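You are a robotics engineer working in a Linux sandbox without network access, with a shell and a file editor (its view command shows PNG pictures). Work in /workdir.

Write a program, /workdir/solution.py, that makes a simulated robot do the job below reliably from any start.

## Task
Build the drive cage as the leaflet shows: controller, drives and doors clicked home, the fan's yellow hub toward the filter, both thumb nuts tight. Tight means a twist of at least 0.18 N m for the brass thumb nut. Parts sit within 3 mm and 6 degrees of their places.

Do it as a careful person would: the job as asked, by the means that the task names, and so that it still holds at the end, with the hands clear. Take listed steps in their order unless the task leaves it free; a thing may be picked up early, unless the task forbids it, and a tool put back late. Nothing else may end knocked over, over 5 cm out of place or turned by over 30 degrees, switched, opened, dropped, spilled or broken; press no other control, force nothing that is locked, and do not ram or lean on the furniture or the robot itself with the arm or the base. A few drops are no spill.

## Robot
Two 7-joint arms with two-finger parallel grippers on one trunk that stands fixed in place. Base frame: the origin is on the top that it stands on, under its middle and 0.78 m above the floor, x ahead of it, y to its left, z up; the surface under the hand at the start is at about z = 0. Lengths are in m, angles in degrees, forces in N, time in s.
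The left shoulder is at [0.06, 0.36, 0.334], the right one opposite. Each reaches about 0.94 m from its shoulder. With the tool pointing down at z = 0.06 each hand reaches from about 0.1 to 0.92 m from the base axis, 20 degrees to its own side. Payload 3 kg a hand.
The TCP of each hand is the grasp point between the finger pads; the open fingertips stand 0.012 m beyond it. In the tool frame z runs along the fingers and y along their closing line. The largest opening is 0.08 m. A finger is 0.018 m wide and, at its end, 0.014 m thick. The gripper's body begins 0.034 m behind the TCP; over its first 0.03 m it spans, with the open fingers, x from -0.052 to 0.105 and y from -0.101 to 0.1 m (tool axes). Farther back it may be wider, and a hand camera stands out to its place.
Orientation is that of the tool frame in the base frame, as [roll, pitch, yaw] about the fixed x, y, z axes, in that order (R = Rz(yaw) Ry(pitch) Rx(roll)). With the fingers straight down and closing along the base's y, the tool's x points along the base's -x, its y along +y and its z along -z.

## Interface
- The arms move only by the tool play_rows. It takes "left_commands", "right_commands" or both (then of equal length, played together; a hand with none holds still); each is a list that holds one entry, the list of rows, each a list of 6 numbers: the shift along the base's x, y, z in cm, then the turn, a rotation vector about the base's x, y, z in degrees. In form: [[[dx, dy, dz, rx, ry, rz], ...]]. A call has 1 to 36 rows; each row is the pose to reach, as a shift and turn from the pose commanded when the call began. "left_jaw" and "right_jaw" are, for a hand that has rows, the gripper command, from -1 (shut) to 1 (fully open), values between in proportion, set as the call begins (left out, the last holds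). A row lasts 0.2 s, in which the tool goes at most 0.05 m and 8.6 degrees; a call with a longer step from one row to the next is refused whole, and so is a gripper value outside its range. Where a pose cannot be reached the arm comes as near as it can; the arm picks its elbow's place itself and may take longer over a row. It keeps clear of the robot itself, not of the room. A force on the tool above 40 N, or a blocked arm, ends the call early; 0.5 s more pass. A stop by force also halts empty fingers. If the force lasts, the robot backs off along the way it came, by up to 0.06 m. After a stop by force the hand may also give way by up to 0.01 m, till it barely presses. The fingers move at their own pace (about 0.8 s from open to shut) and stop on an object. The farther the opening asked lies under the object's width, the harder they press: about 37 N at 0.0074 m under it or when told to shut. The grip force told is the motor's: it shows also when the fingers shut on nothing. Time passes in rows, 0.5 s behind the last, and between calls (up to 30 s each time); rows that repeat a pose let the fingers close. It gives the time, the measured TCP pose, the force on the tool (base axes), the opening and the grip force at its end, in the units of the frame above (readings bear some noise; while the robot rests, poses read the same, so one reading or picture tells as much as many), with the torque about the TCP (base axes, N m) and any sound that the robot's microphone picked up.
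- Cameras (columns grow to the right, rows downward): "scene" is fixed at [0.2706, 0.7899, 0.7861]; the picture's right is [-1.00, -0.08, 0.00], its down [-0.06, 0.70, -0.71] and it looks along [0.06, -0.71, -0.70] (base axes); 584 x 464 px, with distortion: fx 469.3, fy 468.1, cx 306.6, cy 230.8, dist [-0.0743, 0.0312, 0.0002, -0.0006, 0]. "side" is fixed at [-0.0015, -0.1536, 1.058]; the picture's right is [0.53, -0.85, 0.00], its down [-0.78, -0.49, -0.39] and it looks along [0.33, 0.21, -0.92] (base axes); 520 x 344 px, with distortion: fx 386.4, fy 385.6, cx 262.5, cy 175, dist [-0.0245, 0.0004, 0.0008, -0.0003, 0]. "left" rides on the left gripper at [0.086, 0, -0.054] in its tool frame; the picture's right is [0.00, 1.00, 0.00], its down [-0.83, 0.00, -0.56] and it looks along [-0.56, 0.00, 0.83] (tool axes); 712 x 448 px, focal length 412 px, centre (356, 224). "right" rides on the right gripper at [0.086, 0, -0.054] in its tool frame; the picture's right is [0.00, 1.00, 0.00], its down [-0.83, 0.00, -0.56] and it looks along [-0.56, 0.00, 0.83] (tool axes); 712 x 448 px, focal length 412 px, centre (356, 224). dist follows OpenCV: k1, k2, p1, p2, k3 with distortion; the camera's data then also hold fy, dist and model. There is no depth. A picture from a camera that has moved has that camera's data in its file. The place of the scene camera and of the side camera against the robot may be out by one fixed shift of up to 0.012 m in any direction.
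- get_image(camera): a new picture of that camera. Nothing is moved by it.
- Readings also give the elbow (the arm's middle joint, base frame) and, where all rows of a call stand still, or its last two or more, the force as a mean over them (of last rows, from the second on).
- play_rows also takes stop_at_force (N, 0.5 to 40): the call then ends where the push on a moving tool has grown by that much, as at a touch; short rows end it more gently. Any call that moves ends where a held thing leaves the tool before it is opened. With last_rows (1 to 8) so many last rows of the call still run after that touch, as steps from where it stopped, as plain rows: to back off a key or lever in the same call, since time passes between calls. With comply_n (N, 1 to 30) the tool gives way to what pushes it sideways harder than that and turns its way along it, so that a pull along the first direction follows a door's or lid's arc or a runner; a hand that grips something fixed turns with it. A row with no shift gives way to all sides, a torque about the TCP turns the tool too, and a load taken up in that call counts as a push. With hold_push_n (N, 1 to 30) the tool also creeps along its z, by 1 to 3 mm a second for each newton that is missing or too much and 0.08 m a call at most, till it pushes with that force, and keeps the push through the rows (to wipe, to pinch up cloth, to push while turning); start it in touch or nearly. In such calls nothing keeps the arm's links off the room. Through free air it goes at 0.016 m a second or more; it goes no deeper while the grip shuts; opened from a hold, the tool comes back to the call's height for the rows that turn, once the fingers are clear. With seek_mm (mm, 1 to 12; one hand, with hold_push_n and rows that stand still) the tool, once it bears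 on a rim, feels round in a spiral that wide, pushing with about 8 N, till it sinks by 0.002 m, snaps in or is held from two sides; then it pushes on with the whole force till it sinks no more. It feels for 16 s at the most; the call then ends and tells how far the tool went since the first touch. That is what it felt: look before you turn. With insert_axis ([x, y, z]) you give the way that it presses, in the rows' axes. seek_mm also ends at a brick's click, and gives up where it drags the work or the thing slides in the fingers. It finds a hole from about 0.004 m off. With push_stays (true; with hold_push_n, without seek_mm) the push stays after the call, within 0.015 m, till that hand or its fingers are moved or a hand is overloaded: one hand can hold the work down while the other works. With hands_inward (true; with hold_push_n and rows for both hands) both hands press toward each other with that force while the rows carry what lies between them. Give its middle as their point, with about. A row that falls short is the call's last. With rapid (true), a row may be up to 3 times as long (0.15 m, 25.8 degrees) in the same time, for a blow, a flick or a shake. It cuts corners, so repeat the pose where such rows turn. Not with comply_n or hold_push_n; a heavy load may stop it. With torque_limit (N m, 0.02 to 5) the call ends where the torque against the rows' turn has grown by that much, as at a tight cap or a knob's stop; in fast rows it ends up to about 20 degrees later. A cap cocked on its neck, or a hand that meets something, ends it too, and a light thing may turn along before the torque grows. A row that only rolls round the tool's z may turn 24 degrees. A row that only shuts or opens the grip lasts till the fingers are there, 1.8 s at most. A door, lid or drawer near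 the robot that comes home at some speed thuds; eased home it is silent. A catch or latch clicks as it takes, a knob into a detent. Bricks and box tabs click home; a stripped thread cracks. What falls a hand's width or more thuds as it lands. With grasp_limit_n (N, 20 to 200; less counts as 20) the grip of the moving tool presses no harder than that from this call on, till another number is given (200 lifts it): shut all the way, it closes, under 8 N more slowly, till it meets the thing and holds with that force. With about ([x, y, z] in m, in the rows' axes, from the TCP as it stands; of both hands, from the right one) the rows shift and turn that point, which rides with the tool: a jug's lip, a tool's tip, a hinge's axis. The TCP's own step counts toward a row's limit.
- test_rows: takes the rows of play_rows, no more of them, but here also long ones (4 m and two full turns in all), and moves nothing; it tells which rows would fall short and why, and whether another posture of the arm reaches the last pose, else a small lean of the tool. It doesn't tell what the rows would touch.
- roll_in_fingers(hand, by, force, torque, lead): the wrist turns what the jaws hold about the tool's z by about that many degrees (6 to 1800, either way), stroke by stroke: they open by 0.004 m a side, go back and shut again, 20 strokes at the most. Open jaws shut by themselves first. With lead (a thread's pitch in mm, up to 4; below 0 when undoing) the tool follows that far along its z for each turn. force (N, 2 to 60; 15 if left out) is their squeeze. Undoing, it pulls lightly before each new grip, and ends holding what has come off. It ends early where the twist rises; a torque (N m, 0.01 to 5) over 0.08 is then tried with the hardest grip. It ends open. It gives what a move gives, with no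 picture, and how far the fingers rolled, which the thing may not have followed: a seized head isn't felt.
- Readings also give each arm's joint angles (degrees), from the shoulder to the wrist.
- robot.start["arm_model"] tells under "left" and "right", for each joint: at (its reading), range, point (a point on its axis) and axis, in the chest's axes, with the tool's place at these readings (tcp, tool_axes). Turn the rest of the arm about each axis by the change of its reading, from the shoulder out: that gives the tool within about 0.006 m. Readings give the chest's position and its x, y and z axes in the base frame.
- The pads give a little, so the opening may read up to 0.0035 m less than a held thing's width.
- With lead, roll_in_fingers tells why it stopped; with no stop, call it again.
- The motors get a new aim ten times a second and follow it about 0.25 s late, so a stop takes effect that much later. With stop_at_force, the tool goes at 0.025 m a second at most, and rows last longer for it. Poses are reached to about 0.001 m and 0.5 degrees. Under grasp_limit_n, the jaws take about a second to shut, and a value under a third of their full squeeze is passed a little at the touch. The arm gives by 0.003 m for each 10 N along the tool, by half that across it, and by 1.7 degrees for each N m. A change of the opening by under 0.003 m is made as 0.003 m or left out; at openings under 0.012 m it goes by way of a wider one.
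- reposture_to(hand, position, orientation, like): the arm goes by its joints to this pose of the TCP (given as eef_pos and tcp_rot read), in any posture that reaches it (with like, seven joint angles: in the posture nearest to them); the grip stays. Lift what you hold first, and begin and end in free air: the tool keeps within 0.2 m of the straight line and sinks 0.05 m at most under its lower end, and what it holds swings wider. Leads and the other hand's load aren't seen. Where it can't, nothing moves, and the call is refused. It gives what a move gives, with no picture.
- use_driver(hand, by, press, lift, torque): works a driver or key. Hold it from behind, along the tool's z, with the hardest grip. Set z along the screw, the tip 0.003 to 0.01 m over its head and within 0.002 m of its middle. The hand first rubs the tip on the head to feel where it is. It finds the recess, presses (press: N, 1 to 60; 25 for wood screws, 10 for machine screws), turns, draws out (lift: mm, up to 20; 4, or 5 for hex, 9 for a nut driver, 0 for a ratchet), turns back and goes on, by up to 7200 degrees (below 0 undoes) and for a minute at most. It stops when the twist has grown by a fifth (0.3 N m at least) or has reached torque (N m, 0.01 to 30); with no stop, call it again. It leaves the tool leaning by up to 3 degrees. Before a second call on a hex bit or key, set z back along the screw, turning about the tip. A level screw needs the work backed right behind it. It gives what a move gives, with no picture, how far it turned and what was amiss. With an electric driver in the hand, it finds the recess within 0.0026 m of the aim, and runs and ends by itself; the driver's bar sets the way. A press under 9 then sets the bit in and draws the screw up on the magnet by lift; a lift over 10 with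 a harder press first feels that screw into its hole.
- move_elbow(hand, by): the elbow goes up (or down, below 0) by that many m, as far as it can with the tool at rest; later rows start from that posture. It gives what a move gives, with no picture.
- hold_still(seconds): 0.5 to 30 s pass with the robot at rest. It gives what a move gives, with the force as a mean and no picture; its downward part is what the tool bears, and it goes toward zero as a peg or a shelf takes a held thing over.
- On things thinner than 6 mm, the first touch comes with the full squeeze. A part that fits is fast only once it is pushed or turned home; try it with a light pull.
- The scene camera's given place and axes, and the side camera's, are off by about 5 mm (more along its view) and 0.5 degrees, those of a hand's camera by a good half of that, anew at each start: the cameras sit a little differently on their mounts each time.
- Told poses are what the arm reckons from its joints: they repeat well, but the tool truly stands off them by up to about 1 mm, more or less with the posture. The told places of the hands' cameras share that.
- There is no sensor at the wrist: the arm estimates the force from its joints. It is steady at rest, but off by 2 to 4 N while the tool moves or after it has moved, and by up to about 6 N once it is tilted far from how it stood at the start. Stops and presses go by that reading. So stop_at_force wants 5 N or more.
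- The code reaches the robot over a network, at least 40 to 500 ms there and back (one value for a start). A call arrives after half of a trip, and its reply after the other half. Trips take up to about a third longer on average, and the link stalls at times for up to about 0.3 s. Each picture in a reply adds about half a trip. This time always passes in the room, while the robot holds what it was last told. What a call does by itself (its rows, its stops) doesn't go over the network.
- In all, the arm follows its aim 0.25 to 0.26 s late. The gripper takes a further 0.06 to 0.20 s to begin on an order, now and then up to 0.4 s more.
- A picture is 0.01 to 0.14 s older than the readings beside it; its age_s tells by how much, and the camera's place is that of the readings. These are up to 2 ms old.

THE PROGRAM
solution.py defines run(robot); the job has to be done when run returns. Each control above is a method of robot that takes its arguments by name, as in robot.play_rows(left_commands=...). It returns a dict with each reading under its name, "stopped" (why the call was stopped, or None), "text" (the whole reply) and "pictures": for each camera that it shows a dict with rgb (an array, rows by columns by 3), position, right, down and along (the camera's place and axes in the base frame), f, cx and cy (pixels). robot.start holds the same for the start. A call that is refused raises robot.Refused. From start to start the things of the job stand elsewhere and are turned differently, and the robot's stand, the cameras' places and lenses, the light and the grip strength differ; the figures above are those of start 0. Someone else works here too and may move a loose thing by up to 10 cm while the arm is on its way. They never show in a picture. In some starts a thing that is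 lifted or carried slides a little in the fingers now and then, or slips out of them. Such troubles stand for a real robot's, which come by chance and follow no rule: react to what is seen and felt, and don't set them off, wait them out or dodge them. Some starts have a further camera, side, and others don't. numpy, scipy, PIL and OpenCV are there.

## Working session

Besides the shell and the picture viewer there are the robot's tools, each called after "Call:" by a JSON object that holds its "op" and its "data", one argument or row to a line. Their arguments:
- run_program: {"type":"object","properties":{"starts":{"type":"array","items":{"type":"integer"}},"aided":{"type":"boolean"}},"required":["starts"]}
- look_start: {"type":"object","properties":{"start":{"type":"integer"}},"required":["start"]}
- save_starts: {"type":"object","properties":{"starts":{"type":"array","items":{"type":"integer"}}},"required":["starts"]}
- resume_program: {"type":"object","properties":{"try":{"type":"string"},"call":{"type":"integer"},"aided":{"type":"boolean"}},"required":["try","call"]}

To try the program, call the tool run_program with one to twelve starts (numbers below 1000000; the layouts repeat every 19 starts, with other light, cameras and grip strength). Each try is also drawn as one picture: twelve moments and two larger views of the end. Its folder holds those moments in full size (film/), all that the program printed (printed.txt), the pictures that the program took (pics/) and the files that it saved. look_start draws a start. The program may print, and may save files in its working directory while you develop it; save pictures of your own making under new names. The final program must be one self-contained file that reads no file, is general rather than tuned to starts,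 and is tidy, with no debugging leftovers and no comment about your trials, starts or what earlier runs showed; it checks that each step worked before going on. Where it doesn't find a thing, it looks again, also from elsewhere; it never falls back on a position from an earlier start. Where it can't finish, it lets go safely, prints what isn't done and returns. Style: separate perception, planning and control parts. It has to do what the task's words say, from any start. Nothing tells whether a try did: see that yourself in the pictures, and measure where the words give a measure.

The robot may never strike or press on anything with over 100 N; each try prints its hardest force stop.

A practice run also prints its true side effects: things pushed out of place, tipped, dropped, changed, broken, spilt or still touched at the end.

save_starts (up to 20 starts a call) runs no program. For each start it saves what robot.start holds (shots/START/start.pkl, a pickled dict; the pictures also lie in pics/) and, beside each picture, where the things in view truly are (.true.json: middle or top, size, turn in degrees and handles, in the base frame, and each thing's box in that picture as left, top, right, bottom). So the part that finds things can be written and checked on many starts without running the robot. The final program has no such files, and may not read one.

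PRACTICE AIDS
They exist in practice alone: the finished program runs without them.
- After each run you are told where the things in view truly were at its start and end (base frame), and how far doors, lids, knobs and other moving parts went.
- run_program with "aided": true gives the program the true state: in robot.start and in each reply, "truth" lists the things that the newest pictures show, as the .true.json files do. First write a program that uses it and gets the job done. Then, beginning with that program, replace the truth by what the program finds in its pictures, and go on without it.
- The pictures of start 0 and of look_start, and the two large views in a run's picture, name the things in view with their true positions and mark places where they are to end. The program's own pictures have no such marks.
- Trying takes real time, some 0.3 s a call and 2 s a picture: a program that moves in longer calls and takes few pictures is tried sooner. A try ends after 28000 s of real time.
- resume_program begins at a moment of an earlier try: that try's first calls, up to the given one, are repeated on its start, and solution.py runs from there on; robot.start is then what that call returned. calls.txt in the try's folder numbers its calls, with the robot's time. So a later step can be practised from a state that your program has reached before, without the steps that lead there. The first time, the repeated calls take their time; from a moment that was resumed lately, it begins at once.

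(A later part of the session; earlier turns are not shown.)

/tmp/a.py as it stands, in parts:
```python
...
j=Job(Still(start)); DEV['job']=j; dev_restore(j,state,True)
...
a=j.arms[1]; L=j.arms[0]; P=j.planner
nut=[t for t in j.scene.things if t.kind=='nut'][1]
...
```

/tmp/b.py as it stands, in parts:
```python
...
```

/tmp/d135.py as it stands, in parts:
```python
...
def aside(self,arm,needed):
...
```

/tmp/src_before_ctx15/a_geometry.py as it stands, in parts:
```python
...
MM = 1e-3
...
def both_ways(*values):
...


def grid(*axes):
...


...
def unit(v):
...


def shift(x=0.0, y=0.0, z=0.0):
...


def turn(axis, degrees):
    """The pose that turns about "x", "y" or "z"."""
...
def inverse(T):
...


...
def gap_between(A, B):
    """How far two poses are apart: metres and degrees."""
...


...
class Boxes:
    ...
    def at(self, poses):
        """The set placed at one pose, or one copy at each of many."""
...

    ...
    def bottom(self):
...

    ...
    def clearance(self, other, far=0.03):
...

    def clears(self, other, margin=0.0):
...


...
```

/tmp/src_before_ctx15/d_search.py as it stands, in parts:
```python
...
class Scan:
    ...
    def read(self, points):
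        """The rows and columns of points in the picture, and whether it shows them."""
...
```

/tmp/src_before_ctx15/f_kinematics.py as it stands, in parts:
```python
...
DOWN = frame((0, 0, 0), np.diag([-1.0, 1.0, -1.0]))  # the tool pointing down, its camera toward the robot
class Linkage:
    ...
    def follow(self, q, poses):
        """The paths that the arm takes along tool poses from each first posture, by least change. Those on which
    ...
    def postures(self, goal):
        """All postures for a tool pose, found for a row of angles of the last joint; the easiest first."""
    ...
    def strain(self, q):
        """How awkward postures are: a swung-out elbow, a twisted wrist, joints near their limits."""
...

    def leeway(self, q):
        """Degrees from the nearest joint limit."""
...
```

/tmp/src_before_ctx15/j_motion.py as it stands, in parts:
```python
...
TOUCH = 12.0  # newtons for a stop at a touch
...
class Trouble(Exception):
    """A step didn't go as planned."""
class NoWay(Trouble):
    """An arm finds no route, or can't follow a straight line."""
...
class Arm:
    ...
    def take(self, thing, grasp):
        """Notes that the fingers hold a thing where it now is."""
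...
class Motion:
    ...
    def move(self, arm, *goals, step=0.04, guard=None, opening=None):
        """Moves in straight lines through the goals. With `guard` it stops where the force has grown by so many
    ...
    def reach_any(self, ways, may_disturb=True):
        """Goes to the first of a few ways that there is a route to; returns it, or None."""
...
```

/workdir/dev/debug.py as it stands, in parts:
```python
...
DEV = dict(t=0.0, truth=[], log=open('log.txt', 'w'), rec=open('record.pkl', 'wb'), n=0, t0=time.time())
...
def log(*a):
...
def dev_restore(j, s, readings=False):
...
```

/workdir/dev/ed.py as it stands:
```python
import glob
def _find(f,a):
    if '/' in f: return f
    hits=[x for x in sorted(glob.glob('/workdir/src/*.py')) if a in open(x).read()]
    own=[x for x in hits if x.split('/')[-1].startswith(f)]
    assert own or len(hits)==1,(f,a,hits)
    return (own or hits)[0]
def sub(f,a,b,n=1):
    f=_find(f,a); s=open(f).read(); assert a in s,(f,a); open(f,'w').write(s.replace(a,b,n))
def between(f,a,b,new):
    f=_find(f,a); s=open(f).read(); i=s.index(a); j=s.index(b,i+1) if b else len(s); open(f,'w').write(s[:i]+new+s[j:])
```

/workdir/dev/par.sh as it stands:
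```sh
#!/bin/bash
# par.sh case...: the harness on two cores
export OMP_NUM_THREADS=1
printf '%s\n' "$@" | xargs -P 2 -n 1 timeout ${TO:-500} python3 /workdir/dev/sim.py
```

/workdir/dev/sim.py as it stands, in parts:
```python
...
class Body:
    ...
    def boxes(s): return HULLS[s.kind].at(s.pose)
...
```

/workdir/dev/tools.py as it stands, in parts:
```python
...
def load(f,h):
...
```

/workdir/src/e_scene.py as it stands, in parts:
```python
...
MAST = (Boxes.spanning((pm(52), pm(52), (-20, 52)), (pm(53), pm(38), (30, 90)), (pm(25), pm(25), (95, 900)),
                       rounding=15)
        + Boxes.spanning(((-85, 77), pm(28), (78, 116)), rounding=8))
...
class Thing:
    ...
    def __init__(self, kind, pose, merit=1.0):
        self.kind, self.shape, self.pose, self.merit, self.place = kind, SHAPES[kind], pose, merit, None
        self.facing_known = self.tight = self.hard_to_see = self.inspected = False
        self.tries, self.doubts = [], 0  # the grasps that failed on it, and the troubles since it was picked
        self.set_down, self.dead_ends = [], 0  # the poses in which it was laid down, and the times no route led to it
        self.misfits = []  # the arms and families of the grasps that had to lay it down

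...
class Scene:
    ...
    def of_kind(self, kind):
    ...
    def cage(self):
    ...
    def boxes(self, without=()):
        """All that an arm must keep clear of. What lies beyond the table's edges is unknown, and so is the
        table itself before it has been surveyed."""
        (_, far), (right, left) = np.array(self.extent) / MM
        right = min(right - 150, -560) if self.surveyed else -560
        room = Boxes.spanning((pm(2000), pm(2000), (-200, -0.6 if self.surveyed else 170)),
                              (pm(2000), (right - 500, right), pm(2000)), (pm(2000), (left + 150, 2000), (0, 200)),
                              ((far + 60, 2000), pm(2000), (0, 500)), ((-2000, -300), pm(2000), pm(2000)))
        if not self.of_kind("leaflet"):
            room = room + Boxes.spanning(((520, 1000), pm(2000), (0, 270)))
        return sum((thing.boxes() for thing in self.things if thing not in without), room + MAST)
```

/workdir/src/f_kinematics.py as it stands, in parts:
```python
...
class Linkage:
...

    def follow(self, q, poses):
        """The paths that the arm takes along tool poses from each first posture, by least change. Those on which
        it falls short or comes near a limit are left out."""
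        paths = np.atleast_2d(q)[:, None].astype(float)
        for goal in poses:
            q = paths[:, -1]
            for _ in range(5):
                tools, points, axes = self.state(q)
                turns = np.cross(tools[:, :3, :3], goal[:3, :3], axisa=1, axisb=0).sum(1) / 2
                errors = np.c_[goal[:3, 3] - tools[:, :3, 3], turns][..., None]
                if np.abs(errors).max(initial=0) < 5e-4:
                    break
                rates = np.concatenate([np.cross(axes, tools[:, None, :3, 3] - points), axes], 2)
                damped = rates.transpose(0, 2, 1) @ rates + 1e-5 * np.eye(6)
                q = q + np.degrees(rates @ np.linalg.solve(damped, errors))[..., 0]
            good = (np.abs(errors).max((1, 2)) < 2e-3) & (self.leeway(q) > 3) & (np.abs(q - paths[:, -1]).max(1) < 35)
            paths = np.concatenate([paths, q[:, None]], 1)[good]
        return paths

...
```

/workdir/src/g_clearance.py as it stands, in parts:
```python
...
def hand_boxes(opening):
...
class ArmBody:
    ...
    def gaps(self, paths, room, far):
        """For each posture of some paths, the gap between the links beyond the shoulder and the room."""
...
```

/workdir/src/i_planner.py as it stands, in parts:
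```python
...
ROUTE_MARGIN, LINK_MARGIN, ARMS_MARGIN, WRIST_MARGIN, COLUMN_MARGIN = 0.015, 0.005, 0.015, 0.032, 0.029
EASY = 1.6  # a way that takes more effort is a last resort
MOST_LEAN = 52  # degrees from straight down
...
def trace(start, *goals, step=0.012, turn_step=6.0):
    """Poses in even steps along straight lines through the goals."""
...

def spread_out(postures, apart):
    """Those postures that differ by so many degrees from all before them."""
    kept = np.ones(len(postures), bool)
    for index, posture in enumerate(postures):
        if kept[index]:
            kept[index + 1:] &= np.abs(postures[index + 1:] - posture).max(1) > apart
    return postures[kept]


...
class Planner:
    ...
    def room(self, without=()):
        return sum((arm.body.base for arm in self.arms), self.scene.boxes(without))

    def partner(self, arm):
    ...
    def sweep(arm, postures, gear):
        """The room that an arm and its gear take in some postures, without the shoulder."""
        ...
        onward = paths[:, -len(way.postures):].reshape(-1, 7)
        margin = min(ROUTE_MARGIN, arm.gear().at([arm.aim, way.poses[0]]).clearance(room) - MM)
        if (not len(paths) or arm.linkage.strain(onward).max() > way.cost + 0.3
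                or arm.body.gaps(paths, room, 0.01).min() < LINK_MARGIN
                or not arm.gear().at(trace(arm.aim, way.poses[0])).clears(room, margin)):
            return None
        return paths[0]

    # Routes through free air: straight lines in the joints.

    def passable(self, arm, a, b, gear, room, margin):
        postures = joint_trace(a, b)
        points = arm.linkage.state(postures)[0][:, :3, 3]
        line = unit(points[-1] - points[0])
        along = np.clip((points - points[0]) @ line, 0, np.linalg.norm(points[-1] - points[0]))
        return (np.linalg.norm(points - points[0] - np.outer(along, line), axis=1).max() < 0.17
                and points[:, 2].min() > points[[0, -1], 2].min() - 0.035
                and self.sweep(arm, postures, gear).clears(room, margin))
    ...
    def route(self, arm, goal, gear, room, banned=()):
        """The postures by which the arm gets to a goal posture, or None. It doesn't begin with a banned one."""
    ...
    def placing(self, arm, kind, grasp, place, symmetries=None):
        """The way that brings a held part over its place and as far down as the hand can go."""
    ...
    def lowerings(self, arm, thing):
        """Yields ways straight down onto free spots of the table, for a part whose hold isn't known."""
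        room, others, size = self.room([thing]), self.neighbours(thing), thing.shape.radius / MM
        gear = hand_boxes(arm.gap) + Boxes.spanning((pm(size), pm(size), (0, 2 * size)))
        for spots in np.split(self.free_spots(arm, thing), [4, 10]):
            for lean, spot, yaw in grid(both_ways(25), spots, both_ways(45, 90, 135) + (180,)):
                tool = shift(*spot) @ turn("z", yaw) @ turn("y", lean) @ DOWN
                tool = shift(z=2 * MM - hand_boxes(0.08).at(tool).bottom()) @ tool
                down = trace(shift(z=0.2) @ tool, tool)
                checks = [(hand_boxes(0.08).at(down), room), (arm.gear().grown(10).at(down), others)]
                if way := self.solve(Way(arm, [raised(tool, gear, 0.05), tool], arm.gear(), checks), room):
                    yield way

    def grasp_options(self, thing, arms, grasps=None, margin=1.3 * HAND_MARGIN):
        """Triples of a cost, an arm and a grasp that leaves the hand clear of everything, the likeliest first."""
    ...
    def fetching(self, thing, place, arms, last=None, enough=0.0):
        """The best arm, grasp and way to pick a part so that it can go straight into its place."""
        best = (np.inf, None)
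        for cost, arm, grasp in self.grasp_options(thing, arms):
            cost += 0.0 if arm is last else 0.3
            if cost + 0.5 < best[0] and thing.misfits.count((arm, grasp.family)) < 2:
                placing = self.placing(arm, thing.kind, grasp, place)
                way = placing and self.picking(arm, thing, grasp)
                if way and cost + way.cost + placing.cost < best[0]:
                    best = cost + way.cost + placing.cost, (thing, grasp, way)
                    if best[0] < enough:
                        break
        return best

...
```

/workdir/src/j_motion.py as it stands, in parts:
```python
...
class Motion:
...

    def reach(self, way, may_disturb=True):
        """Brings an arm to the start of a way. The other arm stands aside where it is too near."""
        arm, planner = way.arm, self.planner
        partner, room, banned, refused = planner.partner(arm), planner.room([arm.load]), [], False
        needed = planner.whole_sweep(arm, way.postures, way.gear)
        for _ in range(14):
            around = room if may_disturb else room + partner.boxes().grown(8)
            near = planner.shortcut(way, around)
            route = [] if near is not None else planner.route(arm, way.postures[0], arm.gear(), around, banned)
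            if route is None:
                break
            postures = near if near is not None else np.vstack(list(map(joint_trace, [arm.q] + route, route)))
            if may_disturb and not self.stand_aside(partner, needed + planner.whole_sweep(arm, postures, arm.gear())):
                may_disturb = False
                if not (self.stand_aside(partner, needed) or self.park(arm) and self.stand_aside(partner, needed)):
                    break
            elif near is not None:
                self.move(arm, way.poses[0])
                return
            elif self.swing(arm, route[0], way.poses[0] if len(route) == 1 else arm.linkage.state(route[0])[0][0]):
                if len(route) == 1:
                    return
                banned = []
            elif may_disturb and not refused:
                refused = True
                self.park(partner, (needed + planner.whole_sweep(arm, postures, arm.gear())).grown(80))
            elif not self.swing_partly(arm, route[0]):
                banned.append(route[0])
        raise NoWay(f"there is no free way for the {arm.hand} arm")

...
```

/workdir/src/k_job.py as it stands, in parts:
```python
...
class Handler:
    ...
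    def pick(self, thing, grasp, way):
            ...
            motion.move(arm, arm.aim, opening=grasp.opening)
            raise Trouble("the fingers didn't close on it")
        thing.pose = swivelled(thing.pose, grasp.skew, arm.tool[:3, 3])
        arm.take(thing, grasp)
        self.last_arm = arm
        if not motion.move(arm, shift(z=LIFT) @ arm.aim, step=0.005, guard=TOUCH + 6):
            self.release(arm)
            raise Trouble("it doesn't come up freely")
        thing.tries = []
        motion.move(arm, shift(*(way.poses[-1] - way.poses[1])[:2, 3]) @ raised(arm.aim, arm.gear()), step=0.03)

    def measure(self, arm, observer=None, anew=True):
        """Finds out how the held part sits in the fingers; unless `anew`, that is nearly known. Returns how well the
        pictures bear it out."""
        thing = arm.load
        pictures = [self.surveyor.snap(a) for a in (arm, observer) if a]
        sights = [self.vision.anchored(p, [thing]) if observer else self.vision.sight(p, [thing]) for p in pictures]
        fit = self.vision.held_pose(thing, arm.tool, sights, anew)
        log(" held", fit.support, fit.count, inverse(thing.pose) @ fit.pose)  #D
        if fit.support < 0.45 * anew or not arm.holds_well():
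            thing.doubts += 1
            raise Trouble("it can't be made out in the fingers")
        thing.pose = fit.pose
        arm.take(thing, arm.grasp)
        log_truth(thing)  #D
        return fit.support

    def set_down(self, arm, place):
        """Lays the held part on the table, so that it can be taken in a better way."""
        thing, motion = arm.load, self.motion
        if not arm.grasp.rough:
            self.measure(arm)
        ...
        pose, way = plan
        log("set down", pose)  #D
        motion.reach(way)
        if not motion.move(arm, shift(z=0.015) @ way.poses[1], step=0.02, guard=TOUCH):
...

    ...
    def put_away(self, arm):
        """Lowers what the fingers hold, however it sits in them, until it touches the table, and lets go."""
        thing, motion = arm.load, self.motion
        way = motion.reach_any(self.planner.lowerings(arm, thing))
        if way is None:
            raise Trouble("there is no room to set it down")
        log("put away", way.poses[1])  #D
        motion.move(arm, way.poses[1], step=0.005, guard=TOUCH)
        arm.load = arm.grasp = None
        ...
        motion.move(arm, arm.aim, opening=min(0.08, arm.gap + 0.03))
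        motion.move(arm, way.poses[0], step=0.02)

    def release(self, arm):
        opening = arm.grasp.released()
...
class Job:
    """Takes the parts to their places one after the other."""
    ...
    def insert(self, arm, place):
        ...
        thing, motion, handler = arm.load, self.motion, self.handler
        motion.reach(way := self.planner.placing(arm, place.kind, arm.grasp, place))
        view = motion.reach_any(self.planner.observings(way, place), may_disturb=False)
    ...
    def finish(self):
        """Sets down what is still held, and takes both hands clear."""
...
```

```bash
cd /workdir; cat > /tmp/e.py <<'EOF'
exec(open('/workdir/dev/ed.py').read())
sub('i_planner','''def spread_out(postures, apart):''','''def grounded(tool):
    """The pose straight below, in which the open hand just clears the table."""
    return shift(z=2 * MM - hand_boxes(0.08).at(tool).bottom()) @ tool


def spread_out(postures, apart):''')
sub('i_planner','''                tool = shift(*spot) @ turn("z", yaw) @ turn("y", lean) @ DOWN
                tool = shift(z=2 * MM - hand_boxes(0.08).at(tool).bottom()) @ tool
''','''                tool = grounded(shift(*spot) @ turn("z", yaw) @ turn("y", lean) @ DOWN)
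''')
sub('i_planner','''    # Routes through free air: straight lines in the joints.
''','''    def easing(self, arm):
        """The end of the straight step that leaves an arm with the most room and the least strain; None if no step
        gains much."""
        room, gear = self.room([arm.load]) + self.partner(arm).boxes(), arm.gear()

        def comfort(postures):
            return 40 * self.sweep(arm, postures, gear).clearance(room, far=0.03) - arm.linkage.strain(postures)[0]

        link_gap = arm.body.gaps(arm.q[None, None], room, LINK_MARGIN).min()
        gear_gap, best = gear.at(arm.aim).clearance(room, far=ROUTE_MARGIN), (comfort(arm.q[None]) + 0.2, None)
        for length, direction in grid((0.05, 0.12), grid(both_ways(1), both_ways(1), (0, 1))[1:]):
            poses = trace(arm.aim, shift(*length * unit(direction)) @ arm.aim, step=0.02)
            paths = arm.linkage.follow(arm.q, poses, leeway=0)
            if (len(paths) and comfort(paths[:, -1]) > best[0] and gear.at(poses).clears(room, gear_gap - MM)
                    and arm.body.gaps(paths, room, LINK_MARGIN).min() > link_gap - 2 * MM):
                best = comfort(paths[:, -1]), poses[-1]
        return best[1]

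    # Routes through free air: straight lines in the joints.
''')
sub('f_kinematics','''    def follow(self, q, poses):
        """The paths that the arm takes along tool poses from each first posture, by least change. Those on which
        it falls short or comes near a limit are left out."""''','''    def follow(self, q, poses, leeway=3):
        """The paths that the arm takes along tool poses from each first posture, by least change. Those on which
        it falls short or comes within so many degrees of a limit are left out."""''')
sub('f_kinematics','''            good = (np.abs(errors).max((1, 2)) < 2e-3) & (self.leeway(q) > 3) & (np.abs(q - paths[:, -1]).max(1) < 35)
            paths = np.concatenate([paths, q[:, None]], 1)[good]''','''            good = (np.abs(errors).max((1, 2)) < 2e-3) & (np.abs(q - paths[:, -1]).max(1) < 35)
            paths = np.concatenate([paths, q[:, None]], 1)[good & (self.leeway(q) > leeway)]''')
sub('i_planner','''                if way and cost + way.cost + placing.cost < best[0]:
                    best = cost + way.cost + placing.cost, (thing, grasp, way)
''','''                cost += way.cost + max(0.0, way.effort - CRAMPED) + placing.cost if way else np.inf
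                if cost < best[0]:
                    best = cost, (thing, grasp, way)
''')
sub('i_planner','''EASY = 1.6  # a way that takes more effort is a last resort''','''CRAMPED, EASY = 1.2, 1.6  # a way's effort counts double from the first of these, and beyond the second it is put off''')
sub('j_motion','''    def reach(self, way, may_disturb=True):
        """Brings an arm to the start of a way. The other arm stands aside where it is too near."""
''','''    def ease(self, arm):
        """Takes an arm out of a cramped posture in straight steps. Returns whether it has moved."""
        before = arm.aim
        for _ in range(4):
            pose = self.planner.easing(arm)
            log(" ease", arm.hand, arm.q, pose)  #D
            if pose is None or not self.move(arm, pose, step=0.02, guard=TOUCH):
                break
        return arm.aim is not before

    def reach(self, way, may_disturb=True):
        """Brings an arm to the start of a way, from an easier posture if no route leads out of its own."""
        if not (self.travel(way, may_disturb) or self.ease(way.arm) and self.travel(way, may_disturb)):
            raise NoWay(f"there is no free way for the {way.arm.hand} arm")

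    def travel(self, way, may_disturb):
        """Follows a route to the start of a way; the other arm stands aside where it is too near. Returns whether
        there was a route."""
''')
sub('j_motion','''                self.move(arm, way.poses[0])
                return
''','''                return self.move(arm, way.poses[0])
''')
sub('j_motion','''                if len(route) == 1:
                    return
''','''                if len(route) == 1:
                    return True
''')
sub('j_motion','''                banned.append(route[0])
        raise NoWay(f"there is no free way for the {arm.hand} arm")''','''                banned.append(route[0])
        return False''')
sub('k_job','''    def measure(self, arm, observer=None, anew=True):''','''    def bring(self, way):
        """Takes the held part to the start of a way."""
        thing = way.arm.load
        if not self.motion.reach_any([way]):
            thing.doubts += 1
            raise Trouble("no route leads on with it")

    def measure(self, arm, observer=None, anew=True):''')
sub('k_job','''        log("set down", pose)  #D
        motion.reach(way)''','''        log("set down", pose)  #D
        self.bring(way)''')
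sub('k_job','''        motion.reach(way := self.planner.placing(arm, place.kind, arm.grasp, place))''','''        handler.bring(way := self.planner.placing(arm, place.kind, arm.grasp, place))''')
sub('k_job','''        """Lowers what the fingers hold, however it sits in them, until it touches the table, and lets go."""
        thing, motion = arm.load, self.motion
        way = motion.reach_any(self.planner.lowerings(arm, thing))
        if way is None:
            raise Trouble("there is no room to set it down")
        log("put away", way.poses[1])  #D
        motion.move(arm, way.poses[1], step=0.005, guard=TOUCH)''','''        """Lowers what the fingers hold, however it sits in them, until it touches the table, and lets go. Where the
        arm doesn't get to a free spot in a few tries, it does so where it is."""
        thing, motion = arm.load, self.motion
        way = motion.reach_any(self.planner.lowerings(arm, thing))
        if way is None and thing.dead_ends < 2:
            thing.dead_ends += 1
            raise Trouble("there is no room to set it down")
        above, below = way.poses if way else (arm.aim, grounded(arm.aim))
        log("put away", below)  #D
        motion.move(arm, below, step=0.005, guard=TOUCH)''')
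sub('k_job','''        motion.move(arm, way.poses[0], step=0.02)

    def release''','''        motion.move(arm, above, step=0.02)

    def release''')
sub('k_job','''        thing.tries = []
''','''        thing.tries, thing.dead_ends = [], 0
''')
sub('e_scene','''# the poses in which it was laid down, and the times no route led to it''','''# the poses in which it was laid down, and the routes that failed''')
EOF
python3 /tmp/e.py; grep -n "def both_ways" -A4 src/a_geometry.py; grep -n "def grid" -A4 src/a_geometry.py; grep -n "def clearance" -A28 src/a_geometry.py | head -80
cat /tmp/b.py > /tmp/a.py; cat >> /tmp/a.py <<'EOF'
log(P.fetching(nut,j.places[12],j.arms,a)[0],P.fetching(nut,j.places[12],j.arms,a)[1][2].arm.hand)
g=min((g for _,_,g in P.grasp_options(nut,[a])),key=lambda g:gap_between(nut.pose@g.hold,tool)[1])
nut.pose=shift(z=.025)@nut.pose; a.take(nut,g)
for r in pickle.load(open('/workdir/runs/060_start80/states.pkl','rb'))[:7]:
    a.read(r); a.aim=a.tool; room=P.room([nut]); w=P.placing(a,'nut',a.grasp,j.places[12]); t0=time.time()
    r1=P.route(a,w.postures[0],a.gear(),room)
    log(a.q,round(P.sweep(a,a.q,a.gear()).clearance(room)/MM),r1 and len(r1),time.time()-t0)
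    for k in range(4):
        t0=time.time(); p=P.easing(a)
        if p is None: break
        a.q=a.linkage.follow(a.q,trace(a.aim,p),0)[0,-1]; a.aim=a.tool=p
        log('    ',p,a.q,round(P.sweep(a,a.q,a.gear()).clearance(room)/MM),a.linkage.strain(a.q[None]),time.time()-t0)
EOF
OMP_NUM_THREADS=1 python3 /tmp/a.py
```

```text
32:def both_ways(*values):
33-    return (0, *(sign * value for value in values for sign in (1, -1)))
34-
35-
36-def grid(*axes):
36:def grid(*axes):
37-    return list(itertools.product(*axes))
38-
39-
40-def wrapped(degrees):
257:    def clearances(self, other, far=0.03):
258-        """For each box the gap to the nearest of `other`: at most `far`, and below zero where they overlap."""
259-        (low, high), (other_low, other_high) = self.bounds(), other.bounds()
260-        close = np.ones((len(self), len(other)), bool)
261-        for axis in range(3):
262-            close &= (low[:, axis, None] - far < other_high[:, axis]) & (high[:, axis, None] + far > other_low[:, axis])
263-        pairs, result = np.argwhere(close), np.full(len(self), far, float)
264-        for first in range(0, len(pairs), 5000):
265-            i, j = pairs[first:first + 5000].T
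266-            np.minimum.at(result, i, self.pick(i).gaps_to(other.pick(j)))
267-        return result
268-
269-    def gaps_to(self, other):
270-        """The gap between each box and its own one of the other set, by separating axes."""
271-        own = self.centres
272-        for _ in range(3):
273-            across = other.nearest(own)
274-            own = self.nearest(across)
275-        a, b = self.axes.transpose(0, 2, 1), other.axes.transpose(0, 2, 1)
276-        normals = unit(np.concatenate([a, b, np.cross(a[:, :, None], b[:, None]).reshape(-1, 9, 3),
277-                                       (across - own)[:, None]], 1))
278-        gaps = (np.abs(normals @ (other.centres - self.centres)[..., None])
279-                - np.abs(normals @ self.axes) @ self.halves[..., None]
280-                - np.abs(normals @ other.axes) @ other.halves[..., None])[..., 0]
281-        return np.where(np.sum(normals ** 2, 2) > 0.5, gaps, -1).max(1) - self.skins - other.skins
282-
283:    def clearance(self, other, far=0.03):
284-        return self.clearances(other, far).min(initial=far)
285-
286-    def clears(self, other, margin=0.0):
287-        return self.clearance(other, far=max(margin, 0.0) + 1e-6) > margin
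288-
289-
290-NO_BOXES = Boxes.spanning()
[0 8] 2.80 left
[0 8] [122.3  55.2 -96.7 165.5  74.   58.  -78. ] -33 None 0.00
[0 8]      <368.7 -319.6 252.2|-179.9 0.1 -142.8> [ 129.74   65.98 -121.67  161.88   53.2    76.12  -71.63] -19 [1.95] 0.13
[0 8]      <283.8 -319.6 337.1|-179.9 0.1 -142.8> [ 138.92   83.17 -142.94  163.77   37.06   96.03  -68.51] 24 [2.46] 0.13
[0 9] [ 125.5   58.4 -103.5  165.7   68.8   62.6  -75.9] -30 None 0.00
[0 9]      <368.9 -234.9 244.4|-179.9 0.1 -142.8> [ 137.74   67.07 -116.    158.42   57.94   77.51  -59.68] -16 [2.05] 0.13
[0 9]      <299.6 -304.2 313.6|-179.9 0.1 -142.8> [ 142.72   79.12 -138.41  164.93   40.74   90.39  -64.53] 23 [2.36] 0.14
[0 9]      <328.5 -275.4 342.5|-179.9 0.1 -142.8> [ 139.73   74.17 -136.43  156.69   41.59   91.33  -61.64] 22 [1.96] 0.12
[0 9] [ 127.9   61.2 -109.8  165.2   63.6   67.   -74.2] -22 None 0.00
[0 9]      <299.3 -250.5 257.3|-179.9 0.1 -142.8> [ 150.68   79.47 -125.37  168.15   53.46   86.31  -56.86] 21 [3.39] 0.13
[0 10]      <299.3 -335.4 342.1|-179.9 0.1 -142.8> [ 138.45   76.8  -144.58  162.29   34.4    91.23  -68.57] 23 [2.11] 0.12
[0 10]      <328.2 -306.5 371.0|-179.9 0.1 -142.8> [ 136.63   72.05 -141.93  154.35   36.01   92.54  -65.07] 22 [1.89] 0.12
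[0 10] [ 121.2   57.8 -106.5  160.1   63.5   65.   -75. ] -35 None 0.00
[0 10]      <483.8 -404.4 187.9|-179.9 0.1 -142.8> [ 92.25  48.47 -96.47 145.78  59.37  59.84 -84.81] 24 [1.8] 0.15
[0 10] [ 114.8   55.1 -103.2  155.1   62.9   63.8  -75.3] -28 None 0.00
[0 11]      <513.3 -405.2 188.4|-179.9 0.1 -142.8> [ 86.49  48.22 -92.53 140.44  59.    60.38 -83.79] 24 [1.78] 0.15
[0 11] [108.6  52.9 -99.6 150.   62.2  62.7 -75.1] -18 None 0.00
[0 11]      <527.3 -389.0 257.1|-179.9 0.1 -142.8> [  91.63   48.38 -102.05  135.62   51.84   68.43  -78.3 ] 24 [1.78] 0.13
[0 11] [101.9  52.2 -95.7 144.5  62.   62.9 -74.9] 5 3 0.07
[0 11]      <573.9 -320.0 272.9|-179.9 0.1 -142.8> [ 90.17  49.9  -97.3  125.64  52.64  72.63 -69.47] 24 [1.8] 0.13
```

```bash
cd /workdir; grep -n "scene.boxes(" src/*.py dev/sim*.py dev/x_*.py; cat > /tmp/e.py <<'EOF'
exec(open('/workdir/dev/ed.py').read())
sub('e_scene','''if thing not in without), room + MAST)''','''if thing not in without), room)''')
sub('e_scene','''        """All that an arm must keep clear of. What lies beyond the table's edges is unknown, and so is the
        table itself before it has been surveyed."""''','''        """All that an arm must keep clear of, the robot aside. What lies beyond the table's edges is unknown, and so
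        is the table itself before it has been surveyed."""''')
sub('i_planner','''self.arms), self.scene.boxes(without))''','''self.arms), self.scene.boxes(without) + MAST)''')
between('i_planner','    def easing(self, arm):','    # Routes through free air','''    def easing(self, arm):
        """The end of the straight step that leaves an arm with the most room and the least strain; None if no step
        gains much. On such a step the robot keeps the links off its own body."""
        room, things = self.room([arm.load]) + self.partner(arm).boxes(), self.scene.boxes([arm.load])

        def comfort(postures):
            gap = self.sweep(arm, postures, arm.gear()).clearance(room, far=0.02)
            return 40 * gap - arm.linkage.strain(postures)[0]

        link_gap = arm.body.gaps(arm.q[None, None], things, LINK_MARGIN).min()
        gear_gap, best = arm.gear().at(arm.aim).clearance(room, far=ROUTE_MARGIN), (comfort(arm.q[None]) + 0.2, None)
        for length, direction in grid((0.05, 0.1, 0.16), grid(both_ways(1), both_ways(1), (0, 1))[1:]):
            poses = trace(arm.aim, shift(*length * unit(direction)) @ arm.aim, step=0.02)
            paths = arm.linkage.follow(arm.q, poses, leeway=0)
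            if (len(paths) and comfort(paths[:, -1]) > best[0] and arm.gear().at(poses).clears(room, gear_gap - MM)
                    and arm.body.gaps(paths, things, LINK_MARGIN).min() > link_gap - 2 * MM):
                best = comfort(paths[:, -1]), poses[-1]
        return best[1]

''')
EOF
python3 /tmp/e.py; OMP_NUM_THREADS=1 python3 /tmp/a.py; cat dev/x_doors.py
```

```text
src/i_planner.py:88:        return sum((arm.body.base for arm in self.arms), self.scene.boxes(without))
[0 8] 2.80 left
[0 8] [122.3  55.2 -96.7 165.5  74.   58.  -78. ] -33 None 0.00
[0 8]      <481.8 -432.7 132.2|-179.9 0.1 -142.8> [ 81.21  50.91 -85.03 145.32  68.7   56.09 -93.03] 23 [1.81] 0.18
[0 9] [ 125.5   58.4 -103.5  165.7   68.8   62.6  -75.9] -30 None 0.00
[0 9]      <482.0 -432.9 159.5|-179.9 0.1 -142.8> [ 84.55  48.83 -90.44 145.61  63.54  57.23 -90.57] 24 [1.79] 0.21
[0 9] [ 127.9   61.2 -109.8  165.2   63.6   67.   -74.2] -22 None 0.00
[0 9]      <481.7 -432.9 188.0|-179.9 0.1 -142.8> [ 88.31  46.8  -96.31 145.59  58.13  58.6  -87.87] 24 [1.76] 0.22
[0 10] [ 121.2   57.8 -106.5  160.1   63.5   65.   -75. ] -35 None 0.00
[0 10]      <512.0 -432.6 187.9|-179.9 0.1 -142.8> [ 82.62  46.96 -92.02 140.14  58.08  59.41 -86.63] 23 [1.75] 0.24
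[0 10] [ 114.8   55.1 -103.2  155.1   62.9   63.8  -75.3] -28 None 0.00
[0 10]      <541.5 -433.4 188.4|-179.9 0.1 -142.8> [ 77.15  47.61 -88.2  134.64  58.    60.55 -85.43] 23 [1.74] 0.22
[0 11] [108.6  52.9 -99.6 150.   62.2  62.7 -75.1] -18 None 0.00
[0 11]      <571.1 -432.8 187.8|-179.9 0.1 -142.8> [ 71.95  48.67 -84.54 129.01  58.04  61.8  -84.01] 22 [1.74] 0.24
[0 11] [101.9  52.2 -95.7 144.5  62.   62.9 -74.9] 5 3 0.07
[0 12]      <581.4 -412.4 280.4|-179.9 0.1 -142.8> [ 79.04  46.99 -96.41 123.79  49.95  71.72 -77.81] 23 [1.74] 0.20
def real_run(robot):
    job = Job(robot); log_begin(job, robot)
    if not job.scene.surveyed: job.surveyor.survey([place.kind for place in job.places])
    try:
        for index in range(max(7, job.done), 11):
            job.done = index; job.fill(job.places[index]); log('RESULT ok', index)
    except Trouble as trouble: log('RESULT FAILED', trouble)
    job.finish()
ATTEMPTS = 5
```

```bash
cd /workdir; cat dev/build.py; cat > dev/x_stuck.py <<'EOF'
def run(robot):
    first = pickle.load(open('/workdir/shots/80/start.pkl', 'rb')); _, state = pickle.load(open('/workdir/dev/states/4.pkl', 'rb'))
    now = dict(robot.start); robot.start = first
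    j = Job(robot); DEV['job'] = j; DEV['keys'] = set(first) | set(now); mounts = [a.mount for a in j.arms]; dev_restore(j, state, True)
    for a, m in zip(j.arms, mounts): a.read(now); a.aim = a.haven = a.tool; a.mount = m; a.opening = 0.0
    for pl in j.places[:12]:
        t = [t for t in j.scene.things if t.kind == pl.kind and t.place is None][0]; t.pose = j.scene.cage.pose @ pl.pose; t.place = pl; j.done += 1
    a = j.arms[1]; nut = j.scene.of_kind('nut')[1]
    g = min((g for _, _, g in j.planner.grasp_options(nut, [a])), key=lambda g: gap_between(nut.pose @ g.hold, a.tool)[1])
    nut.pose = a.tool @ inverse(g.hold); a.take(nut, g)
    try:
        j.handler.bring(j.planner.placing(a, 'nut', a.grasp, j.places[12])); log('brought', a.q, a.tool)
        j.finish()
    except Exception: log(traceback.format_exc())
    print(open('log.txt').read()[-2500:])
EOF
python3 dev/build.py dev/x_stuck.py
```

```text
import glob,sys,re
# usage: build.py [final] [extra files appended]
s=''.join(open(f).read() for f in sorted(glob.glob('/workdir/src/*.py')))
if 'final' in sys.argv: s=''.join(l for l in s.splitlines(True) if not l.rstrip().endswith('#D'))
else: s+=''.join('\n\n'+open(f).read() for f in ['/workdir/dev/debug.py']+sys.argv[1:])
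compile(s,'solution.py','exec'); open('/workdir/solution.py','w').write(s); print(len(s.splitlines()),'lines')
3253 lines
```

Call:
{"op": "resume_program", "data": {
  "try": "056_start80",
  "call": 593,
  "aided": true
}}

```text
start 80: the program ran to its end; ended at 1223 s after 14 calls; force stops 0; side effects: none; picture: runs/061_start80/film.png
truly, at the start (base frame, m): cage fan middle [0.28, -0.354, 0.043], turned -89.0 degrees; dust filter middle [0.337, 0.36, 0.072], turned -54.0 degrees; lock bar middle [0.432, -0.286, 0.019], turned -102.0 degrees; slim drive middle [0.429, 0.234, 0.058], turned -54.0 degrees; slim drive middle [0.412, 0.259, 0.058], turned -54.0 degrees; slim drive middle [0.394, 0.283, 0.058], turned -54.0 degrees; slim drive middle [0.376, 0.307, 0.058], turned -54.0 degrees; bay door middle [0.157, -0.14, 0.011], turned -51.0 degrees; bay door middle [0.163, 0.016, 0.011], turned 57.0 degrees; bay door middle [0.428, -0.037, 0.011], turned 109.0 degrees; bay door middle [0.408, -0.11, 0.011], turned -75.0 degrees; brass thumb nut middle [0.369, -0.32, 0.015], turned -160.0 degrees; brass thumb nut middle [0.198, -0.067, 0.007], turned 72.0 degrees; controller board middle [0.359, 0.331, 0.063], turned -54.0 degrees; drive cage leaflet middle [0.604, -0.077, 0.133], turned -93.0 degrees; lock bar rest middle [0.413, -0.282, 0.008], turned -102.0 degrees
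truly, at the end (base frame, m): cage fan middle [0.29, -0.022, 0.097], turned -90.0 degrees; dust filter middle [0.29, -0.05, 0.084], turned -90.0 degrees; lock bar middle [0.312, 0.03, 0.139], turned -90.0 degrees; slim drive middle [0.29, 0.08, 0.07], turned -90.0 degrees; bay door middle [0.29, 0.032, 0.136], turned -90.0 degrees; bay door middle [0.29, 0.008, 0.136], turned -90.0 degrees; bay door middle [0.29, 0.056, 0.136], turned -90.0 degrees; bay door middle [0.29, 0.08, 0.136], turned -90.0 degrees; brass thumb nut middle [0.42, -0.07, 0.007], turned -67.0 degrees; brass thumb nut middle [0.198, -0.067, 0.007], turned 72.0 degrees; controller board middle [0.29, 0.103, 0.075], turned -90.0 degrees; drive rest middle [0.383, 0.297, 0.014], turned -54.0 degrees; lock bar rest middle [0.413, -0.282, 0.008], turned -102.0 degrees
[0 1]  ease right [122.3  55.2 -96.7 165.5  74.   58.  -78. ] <481.8 -432.7 132.2|-179.9 0.1 -142.8>
[1194 5]  ease right [ 81.3  51.7 -85.1 145.4  69.2  56.7 -93.3] None
[1197 6]  swing left 0.33
[1200 7]  swing right 1.63
[1202 8]  swing right 1.94
[1204 9]  swing right 2.53
[1204 9] brought [ 58.6  10.1   4.1 125.9  -0.7  44.  -26.7] <312.3 129.7 204.7|179.8 0.1 -90.1>
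[1210 11]  swing right 3.00
[1212 12] put away <420.0 -70.0 14.2|180.0 0.0 -45.0>
[1220 15]  swing left 0.27
[1223 15]  swing right 0.97
```

```bash
cd /workdir; python3 dev/build.py final && python3 dev/unused.py; awk 'length>120' solution.py | head; (FROM=5 V=3 TO=600 dev/par.sh $(for k in $(seq 0 18); do echo $k:2; done) > /tmp/reg.txt 2>&1 &) ; sleep 560; grep -v "hand nut\|rest" /tmp/reg.txt | cut -c1-260
```

```text
3116 lines
never used: [('run', 3107)]
undefined: set()
0:2 OK | cpu 43 robot 821 calls 296 pics 101 picks 15 drops 0 {}
1:2 OK | cpu 43 robot 826 calls 311 pics 103 picks 16 drops 0 {}
2:2 OK | cpu 74 robot 872 calls 337 pics 107 picks 18 drops 0 {}
3:2 OK | cpu 94 robot 837 calls 312 pics 102 picks 16 drops 0 {}
5:2 OK | cpu 48 robot 834 calls 309 pics 104 picks 16 drops 0 {}
4:2 OK | cpu 81 robot 884 calls 332 pics 104 picks 17 drops 0 {}
6:2 OK | cpu 29 robot 802 calls 285 pics 99 picks 14 drops 0 {}
8:2 OK | cpu 34 robot 843 calls 318 pics 105 picks 17 drops 0 {}
7:2 OK | cpu 62 robot 846 calls 311 pics 103 picks 16 drops 0 {}
10:2 OK | cpu 28 robot 778 calls 280 pics 99 picks 14 drops 0 {}
9:2 OK | cpu 46 robot 858 calls 322 pics 103 picks 16 drops 0 {}
12:2 OK | cpu 33 robot 803 calls 283 pics 99 picks 14 drops 0 {}
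11:2 OK | cpu 74 robot 781 calls 281 pics 96 picks 14 drops 0 {}
13:2 OK | cpu 48 robot 798 calls 287 pics 98 picks 14 drops 0 {}
      COLLISION rows left load cage -4.09 <445.0 74.0 27.9|-180.0 10.0 -33.8>
      COLLISION rows left load cage -4.10 <445.0 74.0 32.9|-180.0 10.0 -33.8>
14:2 OK | cpu 46 robot 811 calls 296 pics 99 picks 15 drops 0 {}
15:2 OK | cpu 33 robot 817 calls 295 pics 101 picks 15 drops 0 {}
16:2 OK | cpu 40 robot 793 calls 295 pics 100 picks 15 drops 0 {}
17:2 OK | cpu 51 robot 828 calls 310 pics 103 picks 16 drops 0 {}
18:2 OK | cpu 51 robot 832 calls 312 pics 103 picks 16 drops 0 {}
```

```bash
cd /workdir; pkill -f sim.py; cp solution.py dev/solution_final_062.py; python3 dev/build.py; df -h /workdir | tail -1; du -sh runs
```

```text
3236 lines
/dev/vda        252G   19G   63G  23% /
17G	runs
```

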